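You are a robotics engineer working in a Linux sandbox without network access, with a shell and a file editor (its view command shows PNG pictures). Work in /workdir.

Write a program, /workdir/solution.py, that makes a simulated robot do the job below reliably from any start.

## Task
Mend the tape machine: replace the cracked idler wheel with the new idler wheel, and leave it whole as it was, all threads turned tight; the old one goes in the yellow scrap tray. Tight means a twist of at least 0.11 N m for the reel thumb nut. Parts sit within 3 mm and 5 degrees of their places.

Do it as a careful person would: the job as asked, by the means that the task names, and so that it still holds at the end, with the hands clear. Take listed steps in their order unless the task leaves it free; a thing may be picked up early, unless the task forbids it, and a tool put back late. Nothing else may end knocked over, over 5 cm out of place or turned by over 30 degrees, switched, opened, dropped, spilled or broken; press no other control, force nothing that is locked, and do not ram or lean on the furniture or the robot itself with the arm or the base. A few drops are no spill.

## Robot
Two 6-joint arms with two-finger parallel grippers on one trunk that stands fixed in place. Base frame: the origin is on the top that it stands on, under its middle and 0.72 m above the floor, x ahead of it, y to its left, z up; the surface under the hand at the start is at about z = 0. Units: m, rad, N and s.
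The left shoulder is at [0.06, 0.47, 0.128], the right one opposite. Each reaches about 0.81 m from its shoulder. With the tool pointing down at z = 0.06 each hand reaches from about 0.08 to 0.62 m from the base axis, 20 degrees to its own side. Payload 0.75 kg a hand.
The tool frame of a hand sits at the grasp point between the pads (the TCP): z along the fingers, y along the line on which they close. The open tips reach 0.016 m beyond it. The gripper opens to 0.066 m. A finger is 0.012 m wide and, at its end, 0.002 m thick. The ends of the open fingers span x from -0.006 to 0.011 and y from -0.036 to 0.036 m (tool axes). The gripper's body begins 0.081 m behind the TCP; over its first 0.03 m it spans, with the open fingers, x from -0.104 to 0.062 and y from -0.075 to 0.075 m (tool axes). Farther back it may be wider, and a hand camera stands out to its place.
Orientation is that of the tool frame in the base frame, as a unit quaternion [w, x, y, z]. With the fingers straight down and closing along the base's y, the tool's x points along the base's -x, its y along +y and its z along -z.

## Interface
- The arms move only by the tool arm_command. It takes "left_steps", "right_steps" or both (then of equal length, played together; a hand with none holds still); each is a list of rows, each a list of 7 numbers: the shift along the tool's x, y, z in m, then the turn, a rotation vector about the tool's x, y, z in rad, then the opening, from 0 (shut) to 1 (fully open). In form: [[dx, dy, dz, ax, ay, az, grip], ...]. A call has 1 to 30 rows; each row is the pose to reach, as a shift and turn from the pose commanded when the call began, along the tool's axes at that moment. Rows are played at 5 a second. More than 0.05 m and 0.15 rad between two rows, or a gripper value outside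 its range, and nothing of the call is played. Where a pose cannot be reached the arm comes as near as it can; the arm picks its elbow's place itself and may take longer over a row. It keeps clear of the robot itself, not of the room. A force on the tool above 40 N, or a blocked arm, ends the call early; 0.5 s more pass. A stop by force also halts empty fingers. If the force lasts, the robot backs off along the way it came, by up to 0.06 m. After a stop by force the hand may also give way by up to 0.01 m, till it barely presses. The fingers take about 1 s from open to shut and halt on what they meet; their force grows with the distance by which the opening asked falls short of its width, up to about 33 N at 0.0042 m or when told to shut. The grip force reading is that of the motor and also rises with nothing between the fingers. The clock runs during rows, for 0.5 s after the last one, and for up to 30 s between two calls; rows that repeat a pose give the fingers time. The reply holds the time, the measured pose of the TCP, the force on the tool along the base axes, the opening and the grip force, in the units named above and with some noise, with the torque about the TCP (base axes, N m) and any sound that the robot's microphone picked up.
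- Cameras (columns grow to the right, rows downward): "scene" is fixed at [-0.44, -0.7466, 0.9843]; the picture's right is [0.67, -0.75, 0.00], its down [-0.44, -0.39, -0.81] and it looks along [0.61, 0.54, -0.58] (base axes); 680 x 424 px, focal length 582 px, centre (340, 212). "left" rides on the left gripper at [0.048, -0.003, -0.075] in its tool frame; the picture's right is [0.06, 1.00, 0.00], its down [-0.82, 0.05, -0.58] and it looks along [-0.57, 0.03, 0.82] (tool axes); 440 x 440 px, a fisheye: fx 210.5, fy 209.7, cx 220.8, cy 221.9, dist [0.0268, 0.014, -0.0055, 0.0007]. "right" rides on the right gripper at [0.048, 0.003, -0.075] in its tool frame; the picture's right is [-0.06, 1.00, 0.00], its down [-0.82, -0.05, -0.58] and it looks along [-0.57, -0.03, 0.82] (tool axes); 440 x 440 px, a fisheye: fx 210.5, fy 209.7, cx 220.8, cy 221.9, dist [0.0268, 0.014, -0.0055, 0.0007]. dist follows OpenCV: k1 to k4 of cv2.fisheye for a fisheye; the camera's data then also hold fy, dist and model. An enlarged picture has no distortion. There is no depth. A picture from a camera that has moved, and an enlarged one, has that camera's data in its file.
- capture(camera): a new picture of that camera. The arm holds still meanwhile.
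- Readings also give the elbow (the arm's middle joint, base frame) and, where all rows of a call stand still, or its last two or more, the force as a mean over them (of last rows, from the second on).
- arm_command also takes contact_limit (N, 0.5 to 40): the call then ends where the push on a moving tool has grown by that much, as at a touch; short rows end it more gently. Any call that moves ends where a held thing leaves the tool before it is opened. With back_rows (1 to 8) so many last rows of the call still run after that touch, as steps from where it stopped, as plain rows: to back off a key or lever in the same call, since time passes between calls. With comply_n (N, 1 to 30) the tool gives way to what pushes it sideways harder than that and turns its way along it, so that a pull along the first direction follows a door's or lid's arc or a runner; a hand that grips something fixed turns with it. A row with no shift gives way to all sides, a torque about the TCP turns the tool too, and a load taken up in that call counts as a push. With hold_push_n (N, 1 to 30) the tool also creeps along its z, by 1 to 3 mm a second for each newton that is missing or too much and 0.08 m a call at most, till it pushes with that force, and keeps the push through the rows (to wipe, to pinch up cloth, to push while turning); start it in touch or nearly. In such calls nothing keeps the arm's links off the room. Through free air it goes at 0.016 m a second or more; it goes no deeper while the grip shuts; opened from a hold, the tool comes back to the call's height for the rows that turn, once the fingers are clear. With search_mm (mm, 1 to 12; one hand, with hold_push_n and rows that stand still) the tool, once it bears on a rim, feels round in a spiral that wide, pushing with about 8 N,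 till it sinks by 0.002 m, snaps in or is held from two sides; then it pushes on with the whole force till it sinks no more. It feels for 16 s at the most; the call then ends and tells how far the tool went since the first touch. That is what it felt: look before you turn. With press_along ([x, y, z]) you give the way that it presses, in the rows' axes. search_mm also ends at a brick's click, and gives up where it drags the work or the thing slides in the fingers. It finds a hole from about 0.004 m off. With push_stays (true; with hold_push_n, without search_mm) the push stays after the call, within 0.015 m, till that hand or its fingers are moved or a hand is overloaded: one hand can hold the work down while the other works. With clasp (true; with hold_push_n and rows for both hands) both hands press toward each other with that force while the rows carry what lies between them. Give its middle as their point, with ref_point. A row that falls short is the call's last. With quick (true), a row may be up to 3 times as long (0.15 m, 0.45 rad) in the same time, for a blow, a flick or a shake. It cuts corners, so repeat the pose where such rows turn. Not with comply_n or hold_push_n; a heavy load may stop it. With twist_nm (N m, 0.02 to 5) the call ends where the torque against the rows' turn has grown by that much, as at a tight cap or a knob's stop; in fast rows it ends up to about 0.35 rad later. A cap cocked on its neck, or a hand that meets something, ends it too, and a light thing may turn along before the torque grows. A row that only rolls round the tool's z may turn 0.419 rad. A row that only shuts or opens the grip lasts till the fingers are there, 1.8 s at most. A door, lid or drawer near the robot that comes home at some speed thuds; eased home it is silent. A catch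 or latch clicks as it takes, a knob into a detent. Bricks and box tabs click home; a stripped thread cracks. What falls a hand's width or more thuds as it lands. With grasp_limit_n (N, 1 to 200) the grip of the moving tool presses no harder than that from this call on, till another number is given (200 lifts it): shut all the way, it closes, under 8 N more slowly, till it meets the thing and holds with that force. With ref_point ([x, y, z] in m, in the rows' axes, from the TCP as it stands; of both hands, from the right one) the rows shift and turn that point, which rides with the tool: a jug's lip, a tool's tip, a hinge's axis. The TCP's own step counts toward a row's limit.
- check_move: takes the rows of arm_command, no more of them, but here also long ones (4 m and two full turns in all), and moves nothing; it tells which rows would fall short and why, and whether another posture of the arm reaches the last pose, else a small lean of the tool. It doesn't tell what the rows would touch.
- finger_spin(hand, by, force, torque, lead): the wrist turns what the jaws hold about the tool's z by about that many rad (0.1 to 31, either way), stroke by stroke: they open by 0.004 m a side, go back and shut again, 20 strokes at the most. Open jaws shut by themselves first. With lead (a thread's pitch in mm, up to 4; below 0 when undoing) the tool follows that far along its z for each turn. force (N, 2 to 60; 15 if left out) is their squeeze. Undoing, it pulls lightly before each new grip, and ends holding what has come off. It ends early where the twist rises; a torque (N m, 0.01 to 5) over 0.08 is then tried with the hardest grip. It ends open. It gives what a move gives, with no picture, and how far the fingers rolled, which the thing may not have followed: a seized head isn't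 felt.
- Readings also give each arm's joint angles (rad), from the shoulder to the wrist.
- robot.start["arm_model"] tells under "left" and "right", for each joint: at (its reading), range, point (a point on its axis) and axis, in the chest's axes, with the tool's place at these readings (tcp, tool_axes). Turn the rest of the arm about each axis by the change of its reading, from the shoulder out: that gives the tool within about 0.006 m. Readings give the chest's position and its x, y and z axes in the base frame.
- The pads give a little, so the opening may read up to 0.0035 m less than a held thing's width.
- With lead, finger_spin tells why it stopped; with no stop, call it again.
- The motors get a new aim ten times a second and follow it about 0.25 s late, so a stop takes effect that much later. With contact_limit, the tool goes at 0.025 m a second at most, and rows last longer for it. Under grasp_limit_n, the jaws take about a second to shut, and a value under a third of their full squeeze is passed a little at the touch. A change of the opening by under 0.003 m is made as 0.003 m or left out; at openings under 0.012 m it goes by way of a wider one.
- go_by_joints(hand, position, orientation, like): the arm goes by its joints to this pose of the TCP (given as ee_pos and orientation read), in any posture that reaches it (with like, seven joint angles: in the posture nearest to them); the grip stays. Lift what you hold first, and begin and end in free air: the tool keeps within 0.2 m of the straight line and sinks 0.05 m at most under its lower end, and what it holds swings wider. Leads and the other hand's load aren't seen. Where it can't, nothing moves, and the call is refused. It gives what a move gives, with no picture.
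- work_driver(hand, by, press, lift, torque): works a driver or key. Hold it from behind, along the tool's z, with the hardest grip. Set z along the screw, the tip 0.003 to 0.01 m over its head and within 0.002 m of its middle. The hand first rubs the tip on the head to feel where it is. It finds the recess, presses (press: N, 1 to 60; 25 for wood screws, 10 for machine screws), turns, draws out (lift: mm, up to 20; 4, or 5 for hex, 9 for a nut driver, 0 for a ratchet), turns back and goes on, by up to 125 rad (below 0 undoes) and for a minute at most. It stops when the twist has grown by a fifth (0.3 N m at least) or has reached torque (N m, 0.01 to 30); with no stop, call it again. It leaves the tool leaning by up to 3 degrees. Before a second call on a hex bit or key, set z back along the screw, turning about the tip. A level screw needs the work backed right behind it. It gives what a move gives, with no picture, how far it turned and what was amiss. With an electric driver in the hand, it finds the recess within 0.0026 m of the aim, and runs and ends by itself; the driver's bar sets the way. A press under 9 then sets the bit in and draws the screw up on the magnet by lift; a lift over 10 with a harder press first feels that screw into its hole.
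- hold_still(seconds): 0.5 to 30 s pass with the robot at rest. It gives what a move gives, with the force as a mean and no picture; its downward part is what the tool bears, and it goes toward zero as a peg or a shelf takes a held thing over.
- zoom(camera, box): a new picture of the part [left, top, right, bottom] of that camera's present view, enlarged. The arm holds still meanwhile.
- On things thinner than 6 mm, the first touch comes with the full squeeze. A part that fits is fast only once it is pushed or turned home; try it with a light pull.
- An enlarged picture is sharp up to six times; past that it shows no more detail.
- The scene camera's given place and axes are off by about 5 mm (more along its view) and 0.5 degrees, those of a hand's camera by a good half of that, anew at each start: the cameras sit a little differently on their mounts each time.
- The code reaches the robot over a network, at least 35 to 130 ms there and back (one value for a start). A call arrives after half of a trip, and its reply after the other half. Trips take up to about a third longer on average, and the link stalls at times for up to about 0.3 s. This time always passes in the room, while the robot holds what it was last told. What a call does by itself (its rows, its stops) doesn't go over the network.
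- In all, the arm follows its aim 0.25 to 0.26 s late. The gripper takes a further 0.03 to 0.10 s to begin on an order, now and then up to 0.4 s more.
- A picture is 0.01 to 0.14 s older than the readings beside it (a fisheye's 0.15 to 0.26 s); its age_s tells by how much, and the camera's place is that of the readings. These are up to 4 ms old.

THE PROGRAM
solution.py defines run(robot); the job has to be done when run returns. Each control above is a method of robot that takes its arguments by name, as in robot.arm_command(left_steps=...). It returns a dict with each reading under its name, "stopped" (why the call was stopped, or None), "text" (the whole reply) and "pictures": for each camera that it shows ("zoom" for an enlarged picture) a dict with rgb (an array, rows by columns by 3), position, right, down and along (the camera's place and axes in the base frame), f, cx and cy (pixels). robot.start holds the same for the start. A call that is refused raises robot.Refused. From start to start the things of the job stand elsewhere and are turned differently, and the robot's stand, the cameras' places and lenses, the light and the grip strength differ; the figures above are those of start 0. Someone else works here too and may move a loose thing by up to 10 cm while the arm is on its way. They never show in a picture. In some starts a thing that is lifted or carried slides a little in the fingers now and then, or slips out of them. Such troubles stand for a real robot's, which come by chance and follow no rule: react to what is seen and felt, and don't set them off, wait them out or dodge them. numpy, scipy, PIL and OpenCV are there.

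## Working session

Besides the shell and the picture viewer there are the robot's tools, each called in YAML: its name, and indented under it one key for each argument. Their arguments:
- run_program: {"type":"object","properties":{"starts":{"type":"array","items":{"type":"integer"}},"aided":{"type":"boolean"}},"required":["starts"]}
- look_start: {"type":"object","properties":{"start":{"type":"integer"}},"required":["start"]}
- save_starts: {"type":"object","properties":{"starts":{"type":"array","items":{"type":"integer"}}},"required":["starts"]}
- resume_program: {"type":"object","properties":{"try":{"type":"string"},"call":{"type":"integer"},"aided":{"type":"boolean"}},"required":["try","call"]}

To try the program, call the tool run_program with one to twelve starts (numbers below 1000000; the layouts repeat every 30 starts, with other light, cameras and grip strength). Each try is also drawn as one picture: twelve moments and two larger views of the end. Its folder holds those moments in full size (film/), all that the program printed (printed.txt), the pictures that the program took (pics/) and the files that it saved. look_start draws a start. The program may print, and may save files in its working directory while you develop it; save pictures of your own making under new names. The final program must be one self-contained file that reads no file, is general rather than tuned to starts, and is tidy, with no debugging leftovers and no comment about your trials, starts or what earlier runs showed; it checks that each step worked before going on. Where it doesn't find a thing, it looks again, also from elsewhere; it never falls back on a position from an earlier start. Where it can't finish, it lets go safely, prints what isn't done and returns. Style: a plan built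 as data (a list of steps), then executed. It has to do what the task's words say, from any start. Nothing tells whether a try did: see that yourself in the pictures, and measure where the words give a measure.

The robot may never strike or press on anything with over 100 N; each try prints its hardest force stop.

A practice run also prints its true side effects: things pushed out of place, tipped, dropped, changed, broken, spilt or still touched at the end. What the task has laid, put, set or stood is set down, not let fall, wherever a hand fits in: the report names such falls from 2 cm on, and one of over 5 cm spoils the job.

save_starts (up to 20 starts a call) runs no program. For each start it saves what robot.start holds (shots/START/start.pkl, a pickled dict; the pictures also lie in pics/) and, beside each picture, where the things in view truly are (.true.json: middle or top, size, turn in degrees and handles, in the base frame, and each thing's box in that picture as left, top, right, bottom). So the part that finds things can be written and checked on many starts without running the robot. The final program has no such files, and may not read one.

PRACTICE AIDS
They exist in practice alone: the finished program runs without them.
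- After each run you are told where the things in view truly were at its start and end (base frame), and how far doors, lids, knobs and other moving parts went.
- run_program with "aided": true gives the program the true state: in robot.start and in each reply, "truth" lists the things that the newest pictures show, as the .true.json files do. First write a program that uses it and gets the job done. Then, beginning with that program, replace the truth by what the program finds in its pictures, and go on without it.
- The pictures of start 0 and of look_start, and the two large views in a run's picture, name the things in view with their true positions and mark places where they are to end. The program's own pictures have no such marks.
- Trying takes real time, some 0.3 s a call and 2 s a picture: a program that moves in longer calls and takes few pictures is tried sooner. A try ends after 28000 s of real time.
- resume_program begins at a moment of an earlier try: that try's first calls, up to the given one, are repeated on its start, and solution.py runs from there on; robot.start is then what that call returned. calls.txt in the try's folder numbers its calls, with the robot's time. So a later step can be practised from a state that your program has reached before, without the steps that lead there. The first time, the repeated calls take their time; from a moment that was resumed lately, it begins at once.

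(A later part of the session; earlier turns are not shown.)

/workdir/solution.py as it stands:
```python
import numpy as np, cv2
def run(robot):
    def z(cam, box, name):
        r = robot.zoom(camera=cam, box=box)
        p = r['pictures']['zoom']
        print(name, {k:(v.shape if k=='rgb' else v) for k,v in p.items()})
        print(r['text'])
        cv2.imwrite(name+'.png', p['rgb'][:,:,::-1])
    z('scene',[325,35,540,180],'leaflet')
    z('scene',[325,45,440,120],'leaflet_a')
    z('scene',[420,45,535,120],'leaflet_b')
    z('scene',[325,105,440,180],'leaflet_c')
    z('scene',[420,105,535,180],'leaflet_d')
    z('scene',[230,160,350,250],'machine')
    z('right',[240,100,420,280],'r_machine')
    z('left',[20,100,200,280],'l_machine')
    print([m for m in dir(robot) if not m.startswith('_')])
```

run_program:
  starts: [4]

```text
start 4: the program ran to its end; ended at 0 s after 8 calls; force stops 0; side effects: none; picture: runs/003_start4/film.png
truly, at the start (base frame, m): new idler wheel middle [0.349, 0.155, 0.02], turned -173.0 degrees; full tape reel middle [0.434, 0.045, 0.082], turned -90.0 degrees; empty tape reel middle [0.434, -0.045, 0.082], turned -90.0 degrees; idler retainer middle [0.404, 0.0, 0.083], turned -90.0 degrees; reel thumb nut middle [0.434, 0.045, 0.099], turned -90.0 degrees; reel thumb nut middle [0.434, -0.045, 0.099], turned -90.0 degrees; cracked idler wheel middle [0.404, 0.0, 0.067], turned -90.0 degrees; scrap top [0.456, -0.29, 0.014], turned -90.0 degrees; tape machine middle [0.406, 0.0, 0.056], turned -90.0 degrees; tape machine job board middle [0.366, 0.0, 0.005], turned -90.0 degrees; yellow scrap tray middle [0.456, -0.29, 0.02], turned -90.0 degrees; tape machine leaflet middle [0.64, -0.285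, 0.133], turned -90.0 degrees; small wash tub middle [0.644, 0.1, 0.045], turned -90.0 degrees; orange t-shirt middle [0.653, 0.11, 0.039], its own corners (two of the hem, then the upper outer ends) [[0.572, 0.115, 0.006], [0.648, 0.133, 0.005], [0.669, 0.012, 0.005], [0.592, 0.183, 0.007]], the middle of its top edge [0.743, 0.057, 0.005], 17% lying open
truly, at the end (base frame, m): new idler wheel middle [0.349, 0.155, 0.02], turned -173.0 degrees; full tape reel middle [0.434, 0.045, 0.082], turned -90.0 degrees; empty tape reel middle [0.434, -0.045, 0.082], turned -90.0 degrees; idler retainer middle [0.404, 0.0, 0.083], turned -90.0 degrees; reel thumb nut middle [0.434, 0.045, 0.099], turned -90.0 degrees; reel thumb nut middle [0.434, -0.045, 0.099], turned -90.0 degrees; cracked idler wheel middle [0.404, 0.0, 0.067], turned -90.0 degrees; scrap top [0.456, -0.29, 0.014], turned -90.0 degrees; tape machine middle [0.406, 0.0, 0.056], turned -90.0 degrees; tape machine job board middle [0.366, 0.0, 0.005], turned -90.0 degrees; yellow scrap tray middle [0.456, -0.29, 0.02], turned -90.0 degrees; tape machine leaflet middle [0.64, -0.285, 0.133], turned -90.0 degrees; small wash tub middle [0.644, 0.1, 0.045], turned -90.0 degrees; orange t-shirt middle [0.653, 0.11, 0.039], its own corners (two of the hem, then the upper outer ends) [[0.572, 0.115, 0.006], [0.648, 0.133, 0.005], [0.669, 0.012, 0.005], [0.592, 0.183, 0.007]], the middle of its top edge [0.743, 0.057, 0.005], 17% lying open
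99, -0.1586,  1.3384]), 'right': array([ 0.1012, -0.9949,  0.    ]), 'down': array([-0.935 , -0.0951, -0.3416]), 'along': array([ 0.3399,  0.0346, -0.9398]), 'f': 1703.2, 'cx': 69.5, 'cy': 517.6, 'age_s': 0.07, 'rgb': (424, 680, 3)}
2.92 times; it has an f, cx and cy of its own
leaflet_a {'position': array([-0.0799, -0.1586,  1.3384]), 'right': array([ 0.1012, -0.9949,  0.    ]), 'down': array([-0.935 , -0.0951, -0.3416]), 'along': array([ 0.3399,  0.0346, -0.9398]), 'f': 3292.9, 'cx': 99.7, 'cy': 944.1, 'age_s': 0.074, 'rgb': (424, 680, 3)}
5.65 times; it has an f, cx and cy of its own
leaflet_b {'position': array([-0.0799, -0.1586,  1.3384]), 'right': array([ 0.1012, -0.9949,  0.    ]), 'down': array([-0.935 , -0.0951, -0.3416]), 'along': array([ 0.3399,  0.0346, -0.9398]), 'f': 3292.9, 'cx': -437.3, 'cy': 944.1, 'age_s': 0.067, 'rgb': (424, 680, 3)}
5.65 times; it has an f, cx and cy of its own
leaflet_c {'position': array([-0.0799, -0.1586,  1.3384]), 'right': array([ 0.1012, -0.9949,  0.    ]), 'down': array([-0.935 , -0.0951, -0.3416]), 'along': array([ 0.3399,  0.0346, -0.9398]), 'f': 3292.9, 'cx': 99.7, 'cy': 604.9, 'age_s': 0.06, 'rgb': (424, 680, 3)}
5.65 times; it has an f, cx and cy of its own
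leaflet_d {'position': array([-0.0799, -0.1586,  1.3384]), 'right': array([ 0.1012, -0.9949,  0.    ]), 'down': array([-0.935 , -0.0951, -0.3416]), 'along': array([ 0.3399,  0.0346, -0.9398]), 'f': 3292.9, 'cx': -437.3, 'cy': 604.9, 'age_s': 0.053, 'rgb': (424, 680, 3)}
5.65 times; it has an f, cx and cy of its own
machine {'position': array([-0.0799, -0.1586,  1.3384]), 'right': array([ 0.1012, -0.9949,  0.    ]), 'down': array([-0.935 , -0.0951, -0.3416]), 'along': array([ 0.3399,  0.0346, -0.9398]), 'f': 2744.1, 'cx': 575.6, 'cy': 245.0, 'age_s': 0.113, 'rgb': (424, 680, 3)}
4.71 times; it has an f, cx and cy of its own
r_machine {'position': array([ 0.2746, -0.1422,  0.3164]), 'right': array([ 0.0522,  0.9986, -0.0088]), 'down': array([ 0.8221, -0.038 ,  0.5681]), 'along': array([ 0.5671, -0.0369, -0.8228]), 'f': 303.4, 'cx': -28.2, 'cy': 303.3, 'age_s': 0.183, 'rgb': (440, 440, 3)}
1.44 times; it has an f, cx and cy of its own
l_machine {'position': array([0.2286, 0.0808, 0.3557]), 'right': array([-0.0565,  0.9983,  0.0158]), 'down': array([0.8211, 0.0375, 0.5695]), 'along': array([ 0.568 ,  0.0451, -0.8218]), 'f': 299.9, 'cx': 469.8, 'cy': 303.2, 'age_s': 0.24, 'rgb': (440, 440, 3)}
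1.42 times; it has an f, cx and cy of its own
['Refused', 'start']
```

```bash
cd /workdir; ls -R runs/003_start4; cat runs/003_start4/calls.txt; python3 - <<'E'
import cv2,numpy as np,glob
d='runs/003_start4/'
f=lambda n: cv2.imread(glob.glob(d+'**/'+n+'.png',recursive=True)[0])
cv2.imwrite('view/a.png',np.vstack([np.hstack([f('leaflet_a'),f('leaflet_b')]),np.hstack([f('leaflet_c'),f('leaflet_d')]),np.hstack([f('leaflet'),f('machine')])]))
E
```

```text
runs/003_start4:
calls.txt
film
film.png
l_machine.png
leaflet.png
leaflet_a.png
leaflet_b.png
leaflet_c.png
leaflet_d.png
machine.png
pics
printed.txt
r_machine.png
solution.py

runs/003_start4/film:
00_0s.png
01_0s.png
02_0s.png
03_0s.png
04_0s.png
05_0s.png
06_0s.png
07_0s.png
08_0s.png
09_0s.png
10_0s.png
11_0s.png

runs/003_start4/pics:
000_left.json
000_left.png
000_right.json
000_right.png
000_scene.json
000_scene.png
001_zoom.json
001_zoom.png
002_zoom.json
002_zoom.png
003_zoom.json
003_zoom.png
004_zoom.json
004_zoom.png
005_zoom.json
005_zoom.png
006_zoom.json
006_zoom.png
007_zoom.json
007_zoom.png
008_zoom.json
008_zoom.png
1 0.0 s zoom
2 0.1 s zoom
3 0.2 s zoom
4 0.2 s zoom
5 0.3 s zoom
6 0.3 s zoom
7 0.4 s zoom
8 0.5 s zoom
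```

View /workdir/view/a.png

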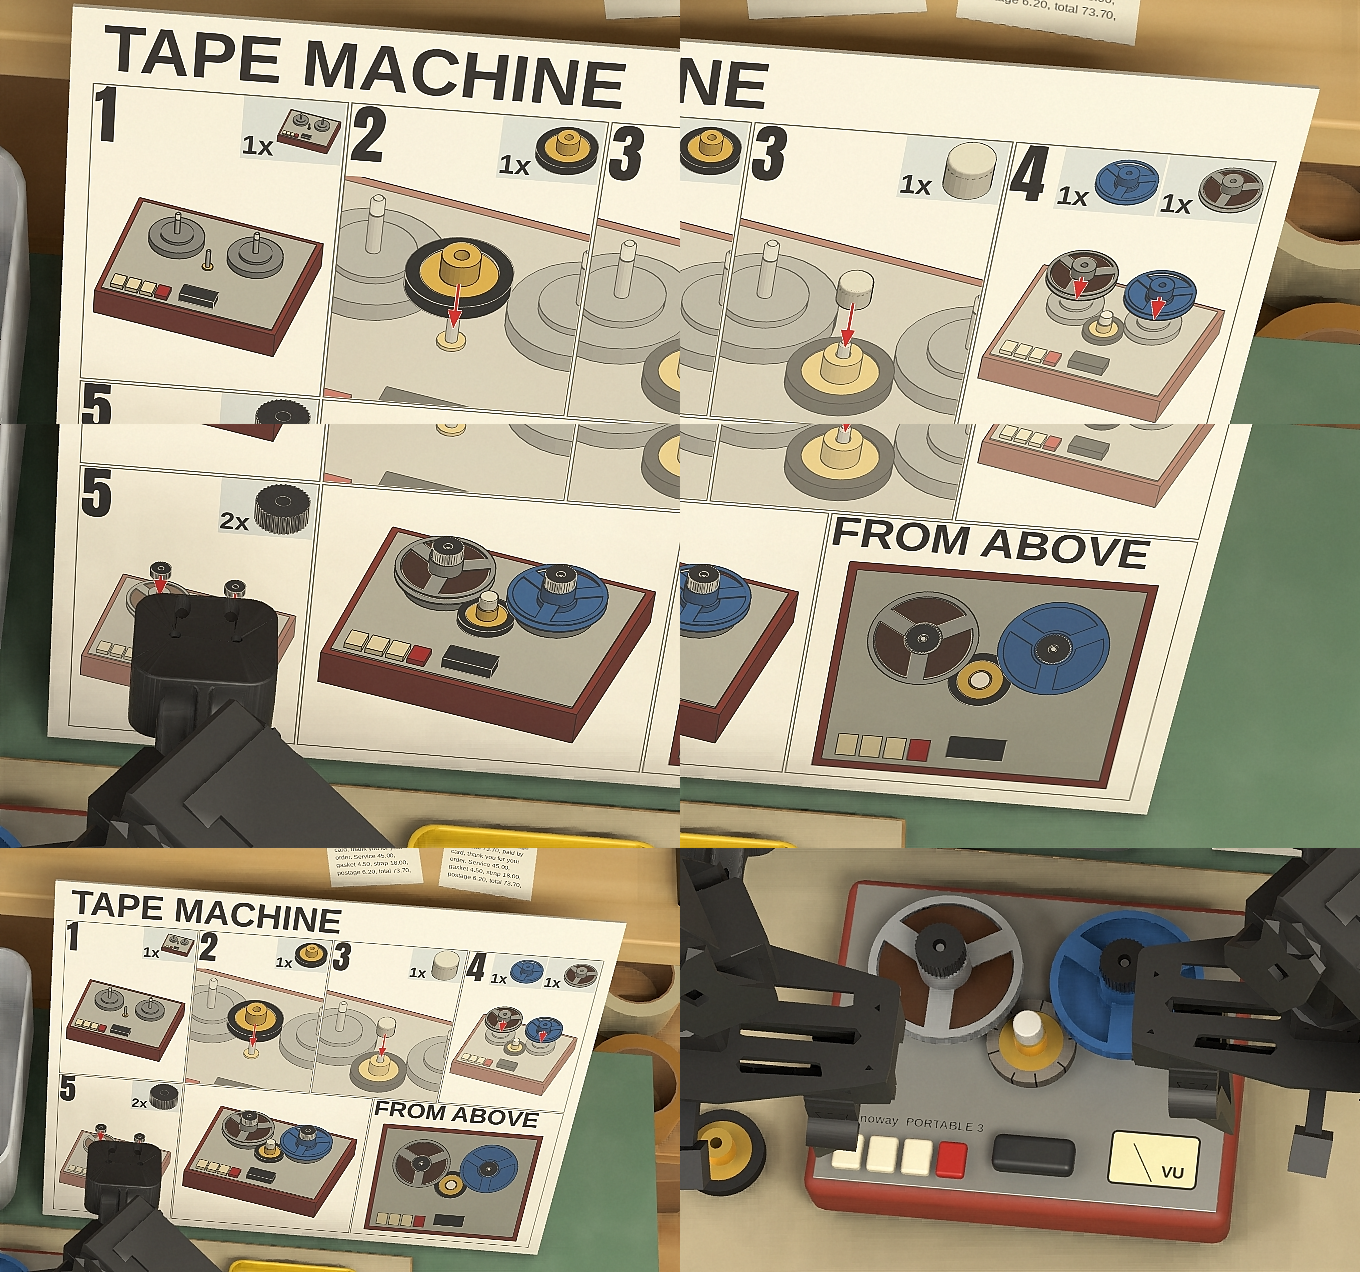

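```bash
cd /workdir; mkdir -p dev; cat > dev/base0.py <<'E'
import numpy as np, cv2, pickle
from scipy.spatial.transform import Rotation as Rot
np.set_printoptions(precision=4, suppress=True, linewidth=200)
def q2R(q): return Rot.from_quat([q[1],q[2],q[3],q[0]]).as_matrix()
def R2q(R):
    q=Rot.from_matrix(R).as_quat(); return [q[3],q[0],q[1],q[2]]
DOWN=np.array([[-1,0,0],[0,1,0],[0,0,-1.]])
def down(yaw=0): return Rot.from_euler('z',yaw).as_matrix()@DOWN
LOG=[]
class Arm:
    def __init__(s,robot,side):
        s.r=robot; s.side=side; s.take(robot.start); s.cp=s.p.copy(); s.cR=s.R.copy(); s.g=min(1,s.gap/0.066)
    def take(s,o):
        s.o=o
        if s.side+'_ee_pos' in o:
            s.p=np.array(o[s.side+'_ee_pos']); s.R=q2R(o[s.side+'_orientation']); s.gap=o[s.side+'_finger_gap']; s.F=np.array(o[s.side+'_ft_force']); s.T=np.array(o[s.side+'_ft_torque'])
        LOG.append({k:v for k,v in o.items()})
        return o
    def rows(s,poses,g=None,**kw):
        if g is not None: s.g=g
        rows=[list(s.cR.T@(p-s.cp))+list(Rot.from_matrix(s.cR.T@R).as_rotvec())+[s.g] for p,R in poses]
        o=s.r.arm_command(**{s.side+'_steps':rows},**kw)
        s.cp,s.cR=np.array(poses[-1][0],float),poses[-1][1].copy()
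        return s.take(o)
    def go(s,p,R=None,g=None,step=0.03,hold=0,**kw):
        p=np.array(p,float); R=s.cR if R is None else R
        w=Rot.from_matrix(s.cR.T@R).as_rotvec()
        n=int(max(1,np.ceil(np.linalg.norm(p-s.cp)/step),np.ceil(np.linalg.norm(w)/0.12)))
        poses=[(s.cp+(p-s.cp)*(i+1)/n, s.cR@Rot.from_rotvec(w*(i+1)/n).as_matrix()) for i in range(n)]
        poses+=[poses[-1]]*hold
        return s.rows(poses,g,**kw)
    def show(s,tag=''):
        print(tag,s.side,'t',s.o.get('time_s'),'cmd',s.cp,'err mm',np.round((s.p-s.cp)*1e3,1),'rot deg',np.round(np.degrees(Rot.from_matrix(s.R@s.cR.T).as_rotvec()),2),'F',s.F,'T',s.T,'gap',s.gap,s.o.get('stopped'))
def dump(): pickle.dump(LOG,open('log.pkl','wb'))
E
cat dev/base0.py - > solution.py <<'E'
def run(robot):
    L=Arm(robot,'left'); R=Arm(robot,'right')
    o=L.go([0.30,0.30,0.26],down(0)); print(o['text']); print(o.keys(), o['pictures'].keys())
    L.show()
    R.go([0.38,-0.0,0.20],down(0)); R.show()
    R.take(robot.hold_still(seconds=1)); R.show('hold')
    print(R.o['text'])
    for k in range(8):
        R.go(R.cp+[0.001,0,0]); R.show('x+')
    for k in range(12):
        R.go(R.cp+[-0.001,0,0]); R.show('x-')
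    for k in range(8):
        R.go(R.cp+[0,0.001,0]); R.show('y+')
    for k in range(12):
        R.go(R.cp+[0,-0.001,0]); R.show('y-')
    for k in range(8):
        R.go(R.cp+[0,0,0.001]); R.show('z+')
    for k in range(12):
        R.go(R.cp+[0,0,-0.001]); R.show('z-')
    for p in ([0.38,0,0.20],[0.404,0,0.14],[0.434,-0.045,0.14],[0.434,0.045,0.14]):
        R.go(p,hold=2); R.show()
        o=R.take(robot.capture(camera='right')); print(o['text'])
        R.take(robot.zoom(camera='right',box=[110,110,330,330]))
        R.take(robot.zoom(camera='right',box=[170,170,270,270]))
    dump()
E
```

```text
(no output)
```

run_program:
  starts: [4]

```text
start 4: the program ran to its end; ended at 56 s after 79 calls; force stops 0; side effects: none; picture: runs/004_start4/film.png
truly, at the start (base frame, m): new idler wheel middle [0.349, 0.155, 0.02], turned -173.0 degrees; full tape reel middle [0.434, 0.045, 0.082], turned -90.0 degrees; empty tape reel middle [0.434, -0.045, 0.082], turned -90.0 degrees; idler retainer middle [0.404, 0.0, 0.083], turned -90.0 degrees; reel thumb nut middle [0.434, 0.045, 0.099], turned -90.0 degrees; reel thumb nut middle [0.434, -0.045, 0.099], turned -90.0 degrees; cracked idler wheel middle [0.404, 0.0, 0.067], turned -90.0 degrees; scrap top [0.456, -0.29, 0.014], turned -90.0 degrees; tape machine middle [0.406, 0.0, 0.056], turned -90.0 degrees; tape machine job board middle [0.366, 0.0, 0.005], turned -90.0 degrees; yellow scrap tray middle [0.456, -0.29, 0.02], turned -90.0 degrees; tape machine leaflet middle [0.64, -0.285, 0.133], turned -90.0 degrees; small wash tub middle [0.644, 0.1, 0.045], turned -90.0 degrees; orange t-shirt middle [0.653, 0.11, 0.039], its own corners (two of the hem, then the upper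 outer ends) [[0.572, 0.115, 0.006], [0.648, 0.133, 0.005], [0.669, 0.012, 0.005], [0.592, 0.183, 0.007]], the middle of its top edge [0.743, 0.057, 0.005], 17% lying open
truly, at the end (base frame, m): new idler wheel middle [0.349, 0.155, 0.02], turned -173.0 degrees; full tape reel middle [0.434, 0.045, 0.082], turned -90.0 degrees; empty tape reel middle [0.434, -0.045, 0.082], turned -90.0 degrees; idler retainer middle [0.404, 0.0, 0.083], turned -90.0 degrees; reel thumb nut middle [0.434, 0.045, 0.099], turned -90.0 degrees; reel thumb nut middle [0.434, -0.045, 0.099], turned -90.0 degrees; cracked idler wheel middle [0.404, 0.0, 0.067], turned -90.0 degrees; scrap top [0.456, -0.29, 0.014], turned -90.0 degrees; tape machine middle [0.406, 0.0, 0.056], turned -90.0 degrees; tape machine job board middle [0.366, 0.0, 0.005], turned -90.0 degrees; small wash tub middle [0.644, 0.1, 0.045], turned -90.0 degrees; yellow scrap tray middle [0.456, -0.29, 0.02], turned -90.0 degrees; orange t-shirt middle [0.653, 0.11, 0.039], its own corners (two of the hem, then the upper outer ends) [[0.572, 0.115, 0.006], [0.648, 0.133, 0.005], [0.669, 0.012, 0.005], [0.592, 0.183, 0.007]], the middle of its top edge [0.743, 0.057, 0.005], 17% lying open; tape machine leaflet middle [0.64, -0.285, 0.133], turned -90.0 degrees; packing slip middle [0.848, 0.06, 0.16], turned -90.0 degrees; card in its pouch middle [0.853, -0.13, 0.16], turned -85.0 degrees
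0.34  0.34] F [-2.7 -3.6 -1.4] T [ 0.05 -0.09  0.01] gap 0.066 None
z- right t 42.5 cmd [ 0.376 -0.004  0.207] err mm [-16.  -32.8   6.2] rot deg [-0.57  0.34  0.34] F [-0.8  0.1 -1.1] T [ 0.02  0.02 -0.01] gap 0.066 None
z- right t 43.3 cmd [ 0.376 -0.004  0.206] err mm [-16.  -32.7   7.2] rot deg [-0.57  0.34  0.34] F [-0.7 -0.6 -0.6] T [-0.06 -0.01  0.03] gap 0.066 None
z- right t 44.0 cmd [ 0.376 -0.004  0.205] err mm [-15.7 -32.2   8.1] rot deg [-0.46  0.23  0.34] F [1.7 2.  1.3] T [-0.04  0.02 -0.02] gap 0.066 None
z- right t 44.9 cmd [ 0.376 -0.004  0.204] err mm [-15.5 -31.8   4. ] rot deg [-0.57  0.46  0.34] F [2.8 3.7 2.4] T [-0.09  0.05  0.05] gap 0.066 None
z- right t 45.6 cmd [ 0.376 -0.004  0.203] err mm [-15.4 -31.7   0.4] rot deg [-1.03  0.57  0.23] F [2.9 4.9 1.9] T [-0.07  0.05 -0.05] gap 0.066 None
z- right t 46.4 cmd [ 0.376 -0.004  0.202] err mm [-15.4 -31.7   1.5] rot deg [-1.03  0.57  0.23] F [2.3 2.9 1.6] T [-0.07  0.02  0.  ] gap 0.066 None
z- right t 47.1 cmd [ 0.376 -0.004  0.201] err mm [-15.  -31.1  -0.2] rot deg [-1.03  0.69  0.23] F [4.  4.5 1.7] T [-0.07  0.04 -0.01] gap 0.066 None
z- right t 47.8 cmd [ 0.376 -0.004  0.2  ] err mm [-14.9 -31.2  -2.1] rot deg [-1.15  0.8   0.23] F [3.7 5.1 2.2] T [-0.09 -0.01  0.  ] gap 0.066 None
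z- right t 48.6 cmd [ 0.376 -0.004  0.199] err mm [-14.7 -30.9  -2. ] rot deg [-1.26  0.8   0.23] F [4.7 6.  1.7] T [-0.05  0.06  0.  ] gap 0.066 None
z- right t 49.3 cmd [ 0.376 -0.004  0.198] err mm [-14.6 -31.   -3.2] rot deg [-1.26  0.8   0.23] F [4.2 6.9 2.7] T [-0.08  0.05 -0.02] gap 0.066 None
z- right t 50.1 cmd [ 0.376 -0.004  0.197] err mm [-15.  -31.3  -2.9] rot deg [-1.26  0.8   0.23] F [4.  5.8 1.4] T [-0.04  0.08  0.02] gap 0.066 None
z- right t 50.8 cmd [ 0.376 -0.004  0.196] err mm [-14.9 -31.5  -3.1] rot deg [-1.26  0.92  0.23] F [4.4 6.5 2.3] T [-0.1   0.06  0.04] gap 0.066 None
 right t 51.9 cmd [0.38 0.   0.2 ] err mm [-16.7 -33.1   8.9] rot deg [-0.23  0.11  0.34] F [-2.7 -4.3 -1.7] T [ 0.04 -0.05  0.02] gap 0.066 None
taken
 right t 53.6 cmd [0.404 0.    0.14 ] err mm [-16.5 -32.6  11.6] rot deg [-0.   -0.11  0.11] F [1.  1.7 1.8] T [-0.03  0.05  0.  ] gap 0.066 None
taken
 right t 55.1 cmd [ 0.434 -0.045  0.14 ] err mm [-14.1 -33.9  -3.6] rot deg [-1.26  1.03 -0.11] F [4.1 4.3 1.6] T [-0.08  0.07  0.  ] gap 0.066 None
taken
 right t 56.2 cmd [0.434 0.045 0.14 ] err mm [-15.9 -79.8   8.7] rot deg [-0.11  0.    0.46] F [-2.  -2.7 -0.9] T [ 0.05 -0.05  0.03] gap 0.066 None
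taken
```

```bash
cd /workdir; head -c 9000 runs/004_start4/printed.txt | cut -c1-400; ls runs/004_start4/pics | head -40
```

```text
time_s: 2.1
left_ee_pos: [0.3021, 0.2993, 0.2595]
left_orientation: [-0.002, -0.003, 1.0, -0.001]
left_ft_force: [1.7, -1.3, 1.6]
left_ft_torque: [0.03, 0.03, 0.01]
left_finger_gap: 0.066
left_gripper_force: 0.0
left_joint angles: [0.611, -0.204, 0.0, 1.689, 0.003, 1.658, 0.616]
left_elbow: [0.0579, 0.4709, 0.4339]
right_ee_pos: [0.321, -0.1458, 0.2406]
right_orientation: [-0.004, -0.003, 1.0, -0.005]
right_ft_force: [1.3, 1.5, 0.6]
right_ft_torque: [-0.03, 0.04, -0.02]
right_finger_gap: 0.066
right_gripper_force: 0.1
right_joint angles: [0.894, 0.208, 0.0, 1.258, 0.002, 1.689, 0.887]
right_elbow: [0.1349, -0.376, 0.409]
left joints allow a turn about the tool's z of: [3.665, -2.443]
chest position: [0.0, -0.0002, 0.128]
chest axes: [[1.0, 0.0, 0.0], [0.0, 1.0, 0.0], [0.0, 0.0, 1.0]]
dict_keys(['stopped', 'text', 'time_s', 'left_ee_pos', 'left_orientation', 'left_ft_force', 'left_ft_torque', 'left_finger_gap', 'left_gripper_force', 'left_joint angles', 'left_elbow', 'right_ee_pos', 'right_orientation', 'right_ft_force', 'right_ft_torque', 'right_finger_gap', 'right_gripper_force', 'right_joint angles', 'right_elbow', "left joints allow a turn about the tool's z of", 'chest pos
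 left t 2.1 cmd [0.3  0.3  0.26] err mm [ 2.1 -0.7 -0.5] rot deg [-0.11  0.23  0.34] F [ 1.7 -1.3  1.6] T [0.03 0.03 0.01] gap 0.066 None
 right t 3.8 cmd [0.38 0.   0.2 ] err mm [-12.  -31.7  13.5] rot deg [ 0.34 -0.23  0.34] F [-0.9 -0.9 -1.2] T [ 0.06 -0.05  0.01] gap 0.066 None
hold right t 5.3 cmd [0.38 0.   0.2 ] err mm [-11.9 -32.   12.9] rot deg [ 0.23 -0.11  0.34] F [-0.6 -1.7 -0.8] T [ 0.06 -0.03 -0.01] gap 0.066 None
time_s: 5.3
left_ee_pos: [0.3013, 0.2994, 0.2591]
left_orientation: [-0.003, -0.003, 1.0, -0.001]
left_ft_force: [1.3, -1.4, 0.2]
left_mean force: [1.64, -1.49, 1.22]
left_ft_torque: [0.06, 0.03, 0.02]
left_finger_gap: 0.066
left_gripper_force: 0.0
left_joint angles: [0.611, -0.206, 0.0, 1.693, 0.005, 1.656, 0.616]
left_elbow: [0.058, 0.472, 0.4339]
right_ee_pos: [0.3681, -0.032, 0.2129]
right_orientation: [0.001, -0.003, 1.0, 0.002]
right_ft_force: [-0.6, -1.7, -0.8]
right_mean force: [-0.57, -0.81, 0.2]
right_ft_torque: [0.06, -0.03, -0.01]
right_finger_gap: 0.066
right_gripper_force: 0.1
right_joint angles: [0.958, 0.86, 0.0, 0.248, 0.002, 2.03, 0.953]
right_elbow: [0.2131, -0.252, 0.278]
chest position: [0.0, -0.0002, 0.128]
chest axes: [[1.0, 0.0, 0.0], [0.0, 1.0, 0.0], [0.0, 0.0, 1.0]]
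x+ right t 6.1 cmd [0.381 0.    0.2  ] err mm [-12.9 -31.7   9.6] rot deg [-0.23  0.11  0.34] F [-1.5 -1.1 -0.6] T [ 0.04 -0.04  0.03] gap 0.066 None
x+ right t 6.9 cmd [0.382 0.    0.2  ] err mm [-13.6 -31.3   3.9] rot deg [-0.69  0.46  0.34] F [1.8 1.4 0.7] T [-0.07  0.06  0.03] gap 0.066 None
x+ right t 7.7 cmd [0.383 0.    0.2  ] err mm [-14.9 -31.5   8.8] rot deg [-0.23  0.11  0.34] F [-1.5 -1.9  0.8] T [ 0.09 -0.04  0.03] gap 0.066 None
x+ right t 8.4 cmd [0.384 0.    0.2  ] err mm [-15.6 -31.3   9. ] rot deg [-0.11  0.11  0.34] F [-1.2 -1.6  0.1] T [ 0.07 -0.05 -0.03] gap 0.066 None
x+ right t 9.1 cmd [0.385 0.    0.2  ] err mm [-15.8 -32.1   9.7] rot deg [-0.11  0.11  0.34] F [ 0.2 -0.4  0.8] T [-0.07  0.06  0.01] gap 0.066 None
x+ right t 9.9 cmd [0.386 0.    0.2  ] err mm [-16.8 -32.1   9.5] rot deg [-0.11  0.11  0.23] F [-0.2 -0.8  1.4] T [-0.01  0.07  0.  ] gap 0.066 None
x+ right t 10.6 cmd [0.387 0.    0.2  ] err mm [-16.8 -32.1   7.9] rot deg [-0.23  0.23  0.23] F [0.2 0.2 0.8] T [-0.06  0.05  0.02] gap 0.066 None
x+ right t 11.3 cmd [0.388 0.    0.2  ] err mm [-17.4 -32.7   7.9] rot deg [-0.23  0.23  0.23] F [0.3 0.1 0.3] T [ 0.01  0.   -0.03] gap 0.066 None
x- right t 12.1 cmd [0.387 0.    0.2  ] err mm [-16.3 -33.    8.5] rot deg [-0.23  0.23  0.23] F [-0.8 -1.1 -0.2] T [ 0.07 -0.05  0.  ] gap 0.066 None
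x- right t 12.8 cmd [0.386 0.    0.2  ] err mm [-15.5 -33.1   9.8] rot deg [-0.11  0.11  0.23] F [-0.7 -1.2  0.1] T [ 0.07 -0.02  0.02] gap 0.066 None
x- right t 13.6 cmd [0.385 0.    0.2  ] err mm [-14.3 -33.3   8.2] rot deg [-0.34  0.23  0.23] F [ 0.7  0.2 -0.6] T [-0.07  0.05  0.02] gap 0.066 None
x- right t 14.3 cmd [0.384 0.    0.2  ] err mm [-13.4 -33.3   7.3] rot deg [-0.46  0.34  0.23] F [-0.1  0.2  0.6] T [-0.05  0.05  0.03] gap 0.066 None
x- right t 15.2 cmd [0.383 0.    0.2  ] err mm [-11.9 -32.4   0.3] rot deg [-0.8   0.46  0.23] F [2.5 3.3 0.8] T [0.01 0.02 0.  ] gap 0.066 None
x- right t 15.9 cmd [0.382 0.    0.2  ] err mm [-12.5 -31.9  -4.4] rot deg [-1.26  0.92  0.23] F [3.6 5.1 1.7] T [-0.06  0.04  0.02] gap 0.066 None
x- right t 16.7 cmd [0.381 0.    0.2  ] err mm [-12.4 -32.7  -3.5] rot deg [-1.26  0.92  0.23] F [3.9 4.3 1.1] T [-0.06  0.07  0.05] gap 0.066 None
x- right t 17.5 cmd [0.38 0.   0.2 ] err mm [-11.9 -32.3  -3.4] rot deg [-1.26  0.92  0.34] F [4.  4.5 1.5] T [-0.04  0.04  0.02] gap 0.066 None
x- right t 18.2 cmd [0.379 0.    0.2  ] err mm [-12.5 -32.7  -3.8] rot deg [-1.26  0.92  0.34] F [3.1 6.  1.6] T [-0.05  0.05  0.03] gap 0.066 None
x- right t 19.0 cmd [0.378 0.    0.2  ] err mm [-12.2 -32.5  -3.5] rot deg [-1.26  0.92  0.34] F [4.7 6.1 1.3] T [-0.04  0.04  0.05] gap 0.066 None
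x- right t 19.7 cmd [0.377 0.    0.2  ] err mm [-12.3 -32.1  -4.4] rot deg [-1.26  0.92  0.34] F [5.  6.4 1.5] T [-0.09  0.03  0.  ] gap 0.066 None
x- right t 20.4 cmd [0.376 0.    0.2  ] err mm [-12.3 -32.6  -3.9] rot deg [-1.26  0.92  0.23] F [4.7 5.8 1.9] T [-0.04  0.02  0.  ] gap 0.066 None
y+ right t 21.5 cmd [0.376 0.001 0.2  ] err mm [-13.3 -33.4  -1.5] rot deg [-1.15  0.8   0.34] F [1.8 3.2 0.3] T [-0.02  0.02  0.03] gap 0.066 None
y+ right t 22.4 cmd [0.376 0.002 0.2  ] err mm [-13.6 -33.6  -1. ] rot deg [-1.03  0.69  0.34] F [-1.7 -1.7 -1.7] T [ 0.02 -0.03  0.01] gap 0.066 None
y+ right t 23.2 cmd [0.376 0.003 0.2  ] err mm [-13.8 -34.1   9.5] rot deg [-0.23  0.11  0.34] F [-2.7 -4.4 -1.8] T [ 0.07 -0.02  0.  ] gap 0.066 None
y+ right t 23.9 cmd [0.376 0.004 0.2  ] err mm [-14.  -34.7   9. ] rot deg [-0.23  0.23  0.34] F [-2.7 -4.2 -1.2] T [ 0.04 -0.02 -0.02] gap 0.066 None
y+ right t 24.6 cmd [0.376 0.005 0.2  ] err mm [-13.9 -34.7   8.8] rot deg [-0.23  0.11  0.34] F [-2.5 -2.9 -2. ] T [ 0.08 -0.06  0.05] gap 0.066 None
y+ right t 25.4 cmd [0.376 0.006 0.2  ] err mm [-13.6 -34.5   9.3] rot deg [-0.23  0.11  0.34] F [-1.8 -3.  -1.1] T [ 0.06 -0.03  0.07] gap 0.066 None
y+ right t 26.1 cmd [0.376 0.007 0.2  ] err mm [-13.5 -35.1   9.6] rot deg [-0.11  0.11  0.23] F [-1.9 -2.  -0.7] T [ 0.07 -0.04  0.01] gap 0.066 None
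y+ right t 26.9 cmd [0.376 0.008 0.2  ] err mm [-14.5 -35.6   9.4] rot deg [-0.23  0.11  0.34] F [-0.6 -2.1 -0.3] T [ 0.06 -0.02  0.03] gap 0.066 None
y- right t 27.6 cmd [0.376 0.007 0.2  ] err mm [-14.5 -34.5   9.4] rot deg [-0.23  0.11  0.34] F [-1.3 -2.3 -0.3] T [ 0.08 -0.03 -0.01] gap 0.066 None
y- right t 28.4 cmd [0.376 0.006 0.2  ] err mm [-14.1 -33.    5.2] rot deg [-0.57  0.46  0.23] F [0.3 0.5 1.7] T [-0.08  0.06  0.03] gap 0.066 None
y- right t 29.1 cmd [0.376 0.005 0.2  ] err mm [-13.7 -31.5  -4. ] rot deg [-1.37  0.92  0.34] F [1.9 2.9 1. ] T [-0.05  0.03  0.01] gap 0.066 None
y- right t 29.8 cmd [0.376 0.004 0.2  ] err mm [-14.2 -30.9  -4. ] rot deg [-1.37  0.92  0.34] F [3.  4.2 1. ] T [-0.09  0.04  0.02] gap 0.066 None
y- right t 30.6 cmd [0.376 0.003 0.2  ] err mm [-15.  -31.5  -3.3] rot deg [-1.26  0.92  0.34] F [3.6 5.1 2. ] T [-0.06  0.05  0.  ] gap 0.066 None
y- right t 31.3 cmd [0.376 0.002 0.2  ] err mm [-15.3 -30.9  -4.1] rot deg [-1.26  0.92  0.34] F [4.1 5.2 1.6] T [-0.06  0.06  0.  ] gap 0.066 None
y- right t 32.0 cmd [0.376 0.001 0.2  ] err mm [-15.6 -30.3  -3.8] rot deg [-1.26  0.92  0.34] F [3.3 6.5 1.8] T [-0.06  0.07 -0.01] gap 0.066 None
y- right t 32.8 cmd [0.376 0.    0.2  ] err mm [-15.6 -30.8  -3.2] rot deg [-1.26  0.92  0.23] F [4.5 6.1 2.5] T [-0.1   0.06  0.  ] gap 0.066 None
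y- right t 33.5 cmd [ 0.376 -0.001  0.2  ] err mm [-15.9 -30.3  -3.4] rot deg [-1.26  0.92  0.34] F [3.3 6.4 2.2] T [-0.03  0.05  0.02] gap 0.066 None
y- right t 34.3 cmd [ 0.376 -0.002  0.2  ] err mm [-15.1 -30.9  -3.8] rot deg [-1.26  0.92  0.23] F [3.5 5.6 2. ] T [-0.04  0.06  0.01] gap 0.066 None
y- right t 35.1 cmd [ 0.376 -0.003  0.2  ] err mm [-15.3 -30.6  -3.3] rot deg [-1.26  0.92  0.34] F [3.8 5.5 2.3] T [-0.02  0.03  0.03] gap 0.066 None
y- right t 35.9 cmd [ 0.376 -0.004  0.2  ] err mm [-15.6 -30.1  -3.6] rot deg [-1.26  0.92  0.34] F [4.4 6.6 2.5] T [-0.05  0.05  0.02] gap 0.066 None
z+ right t 36.6 cmd [ 0.376 -0.004  0.201] err mm [-15.5 -30.5  -3.6] rot deg [-1.26  0.92  0.34] F [ 2.4  4.  -0.1] T [ 0.03 -0.01 -0.02] gap 0.066 None
z+ right t 37.3 cmd [ 0.376 -0.004  0.202] err mm [-15.1 -30.8  -4.4] rot deg [-1.26  0.92  0.23] F [ 0.8  0.4 -1.2] T [ 0.06 -0.03  0.02] gap 0.066 None
z+ right t 38.1 cmd [ 0.376 -0.004  0.203] err mm [-15.9 -31.7  -3.7] rot deg [-1.38  0.92  0.23] F [-0.1 -0.5 -1.3] T [ 0.06 -0.05 -0.01] gap 0.066 None
z+ right t 38.8 cmd [ 0.376 -0.004  0.204] err mm [-15.4 -31.7  -1. ] rot deg [-1.15  0.
000_left.json
000_left.png
000_right.json
000_right.png
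000_scene.json
000_scene.png
074_right.json
074_right.png
075_zoom.json
075_zoom.png
076_zoom.json
076_zoom.png
079_right.json
079_right.png
080_zoom.json
080_zoom.png
081_zoom.json
081_zoom.png
083_right.json
083_right.png
084_zoom.json
084_zoom.png
085_zoom.json
085_zoom.png
087_right.json
087_right.png
088_zoom.json
088_zoom.png
089_zoom.json
089_zoom.png
```

```bash
cd /workdir; cat > tools/mont.py <<'E'
import sys,cv2,numpy as np
# usage: mont.py out cols scale files...
out,cols,scale=sys.argv[1],int(sys.argv[2]),float(sys.argv[3]); fs=sys.argv[4:]
ims=[cv2.imread(f) for f in fs]
ims=[cv2.resize(i,None,fx=scale,fy=scale,interpolation=cv2.INTER_CUBIC if scale>1 else cv2.INTER_AREA) for i in ims]
h=max(i.shape[0] for i in ims); w=max(i.shape[1] for i in ims)
rows=(len(ims)+cols-1)//cols
M=np.zeros((rows*h,cols*w,3),np.uint8)
for k,(i,f) in enumerate(zip(ims,fs)):
    i=i.copy(); cv2.putText(i,f.split('/')[-1][:-4],(3,14),0,0.5,(0,255,0),1)
    M[k//cols*h:k//cols*h+i.shape[0],k%cols*w:k%cols*w+i.shape[1]]=i
cv2.imwrite(out,M)
E
d=runs/004_start4/pics; python3 tools/mont.py view/a.png 3 1 $d/07[456]*.png $d/079*.png $d/08[01345]*.png; cat $d/075_zoom.json $d/076_zoom.json; python3 -c "
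import pickle
L=pickle.load(open('runs/004_start4/log.pkl','rb'))
for o in L[-4:]: print(o.keys(), o['text'][-500:])"
```

```text
{"position": [0.3162, -0.0299, 0.2838], "right": [0.0531, 0.9986, -0.0027], "down": [0.8182, -0.042, 0.5734], "along": [0.5724, -0.0327, -0.8193], "f": 347.9, "cx": 221.8, "cy": 224.5, "age_s": 0.168}{"position": [0.3162, -0.0299, 0.2838], "right": [0.0531, 0.9986, -0.0027], "down": [0.8182, -0.042, 0.5734], "along": [0.5725, -0.0327, -0.8193], "f": 889.9, "cx": 223.5, "cy": 228.3, "age_s": 0.175}dict_keys(['stopped', 'text', 'time_s', 'left_ee_pos', 'left_orientation', 'left_ft_force', 'left_ft_torque', 'left_finger_gap', 'left_gripper_force', 'left_joint angles', 'left_elbow', 'right_ee_pos', 'right_orientation', 'right_ft_force', 'right_ft_torque', 'right_finger_gap', 'right_gripper_force', 'right_joint angles', 'right_elbow', 'right hand out of reach, approached as far as the arm can', "right joints allow a turn about the tool's z of", 'chest position', 'chest axes', 'pictures']) e: [-2.0, -2.7, -0.9]
right_ft_torque: [0.05, -0.05, 0.03]
right_finger_gap: 0.066
right_gripper_force: 0.0
right_joint angles: [0.883, 0.977, 0.0, 0.246, 0.0, 1.92, 0.873]
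right_elbow: [0.239, -0.2521, 0.246]
right hand out of reach, approached as far as the arm can: row 2 (row 2: the arm is stretched; short by 0.017 m and 0.0 rad)
right joints allow a turn about the tool's z of: [2.094, -3.84]
chest position: [0.0, -0.0002, 0.128]
chest axes: [[1.0, 0.0, 0.0], [0.0, 1.0, 0.0], [0.0, 0.0, 1.0]]
dict_keys(['stopped', 'text', 'taken', 'pictures']) taken
dict_keys(['stopped', 'text', '1.65 times; it has an f, cx and cy of its own', 'pictures']) 1.65 times; it has an f, cx and cy of its own
dict_keys(['stopped', 'text', '4.23 times; it has an f, cx and cy of its own', 'pictures']) 4.23 times; it has an f, cx and cy of its own
```

View /workdir/view/a.png

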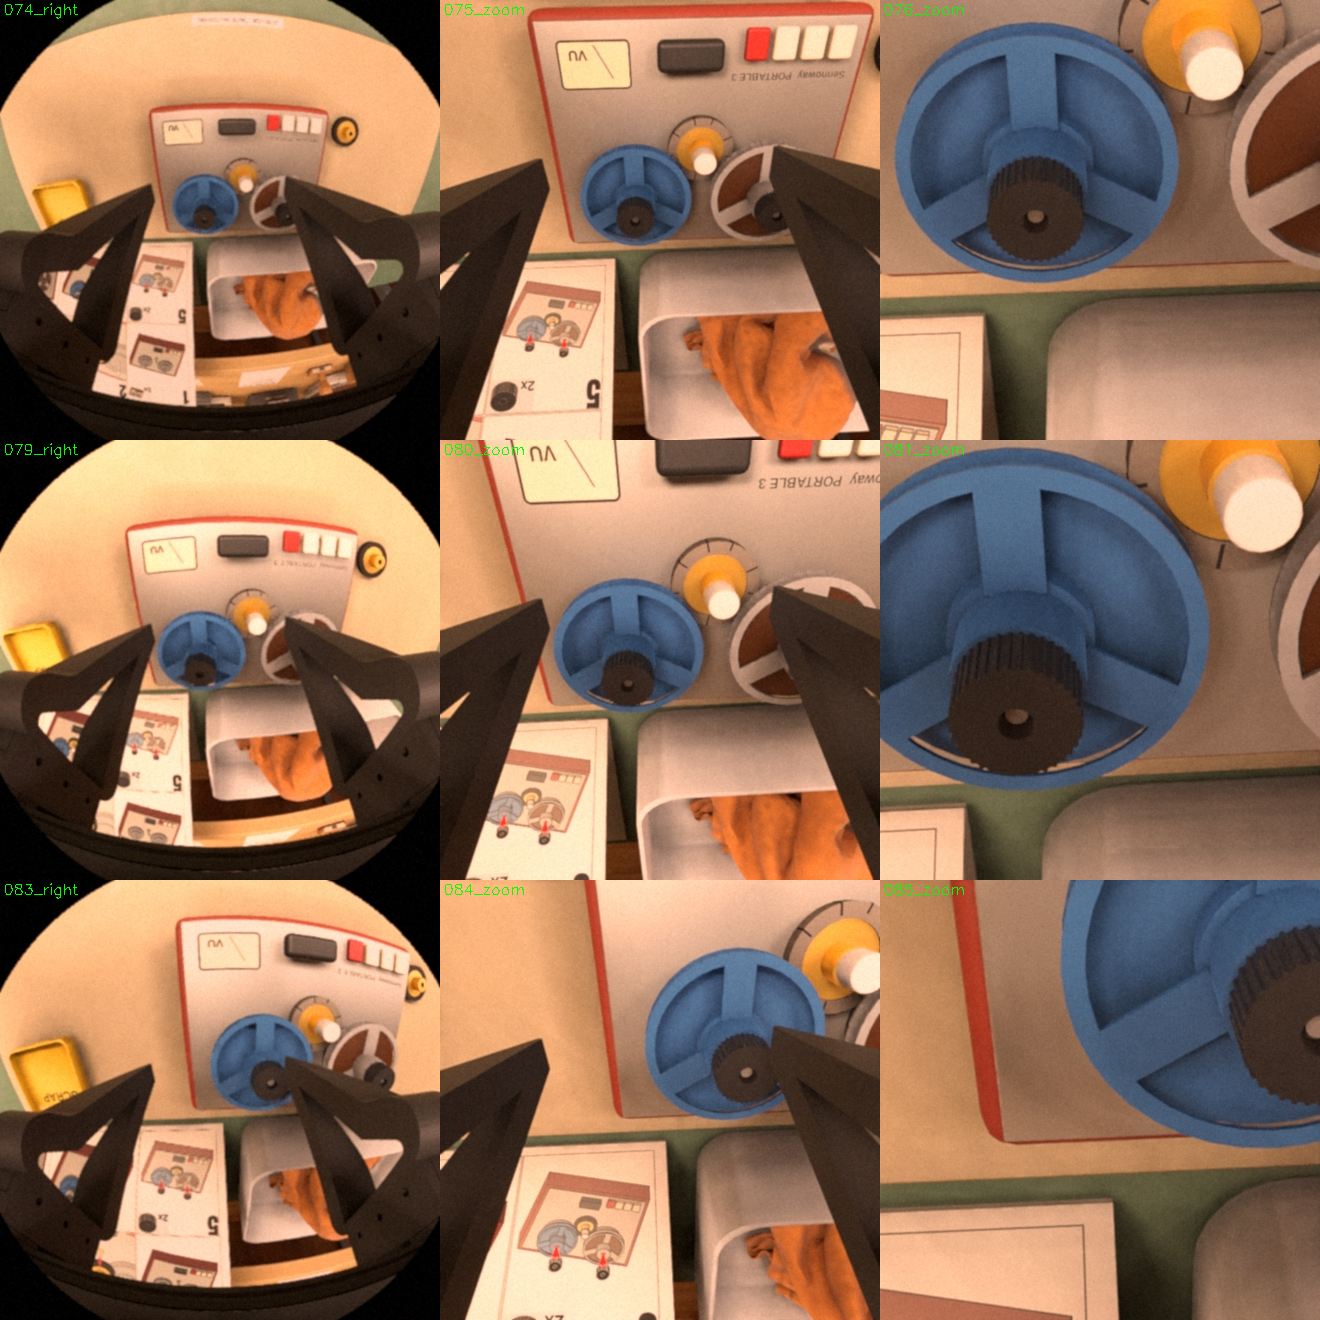

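```bash
cd /workdir; cat >> dev/base0.py <<'E'
def ori(yaw=0,lean=0,roll=0):
    return Rot.from_euler('z',yaw,degrees=True).as_matrix()@Rot.from_euler('y',-lean,degrees=True).as_matrix()@DOWN@Rot.from_euler('z',roll,degrees=True).as_matrix()
import sys
class Quiet:
    def __enter__(s): s.o=sys.stdout; sys.stdout=open('out.txt','w')
    def __exit__(s,*a): sys.stdout.close(); sys.stdout=s.o; dump()
E
cat dev/base0.py - > solution.py <<'E'
def run(robot):
  with Quiet():
    L=Arm(robot,'left'); R=Arm(robot,'right')
    LOG[0]['arm_model']=robot.start['arm_model']
    L.go([0.30,0.30,0.26],down(0))
    def pics(A,boxes):
        for b in boxes: A.take(robot.zoom(camera=A.side,box=b))
    for p,o in (([0.38,-0.03,0.17],(0,15)),([0.40,0.0,0.13],(0,15)),([0.38,-0.06,0.13],(50,10)),([0.40,0.0,0.13],(50,20)),([0.36,-0.08,0.13],(90,10)),([0.36,-0.06,0.14],(0,0)),([0.30,-0.06,0.09],(0,10))):
        R.go(p,ori(*o),hold=2); R.show()
        pics(R,[[80,10,360,290],[130,100,310,280]])
    R.go([0.36,-0.1,0.16],ori(50,10))
    for lean in (0,10,20):
        R.go([0.434,-0.045,0.13 if lean else 0.125],ori(49,lean),hold=2); R.show('lean%d'%lean)
        e=np.array([np.cos(0.85),np.sin(0.85),0]); t=np.array([-e[1],e[0],0])
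        for nm,d in (('rad',-e),('tan',t),('z',np.array([0,0,1.]))):
            for k in range(6): R.go(R.cp+d*0.0015); R.show(nm+'+')
            for k in range(6): R.go(R.cp-d*0.0015); R.show(nm+'-')
    R.go([0.30,-0.30,0.26],down(0))
    for p,o in (([0.38,0.03,0.17],(0,15)),([0.40,0.0,0.13],(0,15)),([0.38,0.06,0.13],(-50,10)),([0.40,0.0,0.13],(-50,20)),([0.36,0.08,0.13],(-90,10)),([0.36,0.06,0.14],(0,0)),([0.30,0.06,0.09],(0,10)),([0.407,0.195,0.07],(0,10))):
        L.go(p,ori(*o),hold=2); L.show()
        pics(L,[[80,10,360,290],[130,100,310,280]])
    for g in (0.6,0.36,0.2,0):
        L.go(L.cp,g=g,hold=4); L.show()
        pics(L,[[130,100,310,280]])
E
```

```text
(no output)
```

run_program:
  starts: [1]

```text
start 1: the program ran to its end; ended at 149 s after 167 calls; force stops 0; side effects: none; picture: runs/005_start1/film.png
truly, at the start (base frame, m): new idler wheel middle [0.407, 0.195, 0.02], turned 124.0 degrees; full tape reel middle [0.434, 0.045, 0.082], turned -90.0 degrees; empty tape reel middle [0.434, -0.045, 0.082], turned -90.0 degrees; idler retainer middle [0.404, 0.0, 0.083], turned -90.0 degrees; reel thumb nut middle [0.434, 0.045, 0.099], turned -90.0 degrees; reel thumb nut middle [0.434, -0.045, 0.099], turned -90.0 degrees; cracked idler wheel middle [0.404, 0.0, 0.067], turned -90.0 degrees; scrap top [0.456, -0.29, 0.014], turned -90.0 degrees; tape machine middle [0.406, 0.0, 0.056], turned -90.0 degrees; tape machine job board middle [0.366, 0.0, 0.005], turned -90.0 degrees; yellow scrap tray middle [0.456, -0.29, 0.02], turned -90.0 degrees; small wash tub middle [0.644, 0.1, 0.045], turned -90.0 degrees; orange t-shirt middle [0.653, 0.11, 0.039], its own corners (two of the hem, then the upper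 outer ends) [[0.572, 0.115, 0.006], [0.648, 0.133, 0.005], [0.669, 0.012, 0.005], [0.592, 0.183, 0.007]], the middle of its top edge [0.743, 0.057, 0.005], 17% lying open; tape machine leaflet middle [0.64, -0.285, 0.133], turned -90.0 degrees
truly, at the end (base frame, m): new idler wheel middle [0.407, 0.195, 0.02], turned 124.0 degrees; full tape reel middle [0.434, 0.045, 0.082], turned -90.0 degrees; empty tape reel middle [0.434, -0.045, 0.082], turned -90.0 degrees; idler retainer middle [0.404, 0.0, 0.083], turned -90.0 degrees; reel thumb nut middle [0.434, 0.045, 0.099], turned -90.0 degrees; reel thumb nut middle [0.434, -0.045, 0.099], turned -90.0 degrees; cracked idler wheel middle [0.404, 0.0, 0.067], turned -90.0 degrees; scrap top [0.456, -0.29, 0.014], turned -90.0 degrees; tape machine middle [0.406, 0.0, 0.056], turned -90.0 degrees; tape machine job board middle [0.366, 0.0, 0.005], turned -90.0 degrees; small wash tub middle [0.644, 0.1, 0.045], turned -90.0 degrees; orange t-shirt middle [0.653, 0.11, 0.039], its own corners (two of the hem, then the upper outer ends) [[0.572, 0.115, 0.006], [0.648, 0.133, 0.005], [0.669, 0.012, 0.005], [0.592, 0.183, 0.007]], the middle of its top edge [0.743, 0.057, 0.005], 17% lying open; yellow scrap tray middle [0.456, -0.29, 0.02], turned -90.0 degrees; tape machine leaflet middle [0.64, -0.285, 0.133], turned -90.0 degrees; rubber stamp middle [0.833, 0.2, 0.199], turned -90.0 degrees
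```

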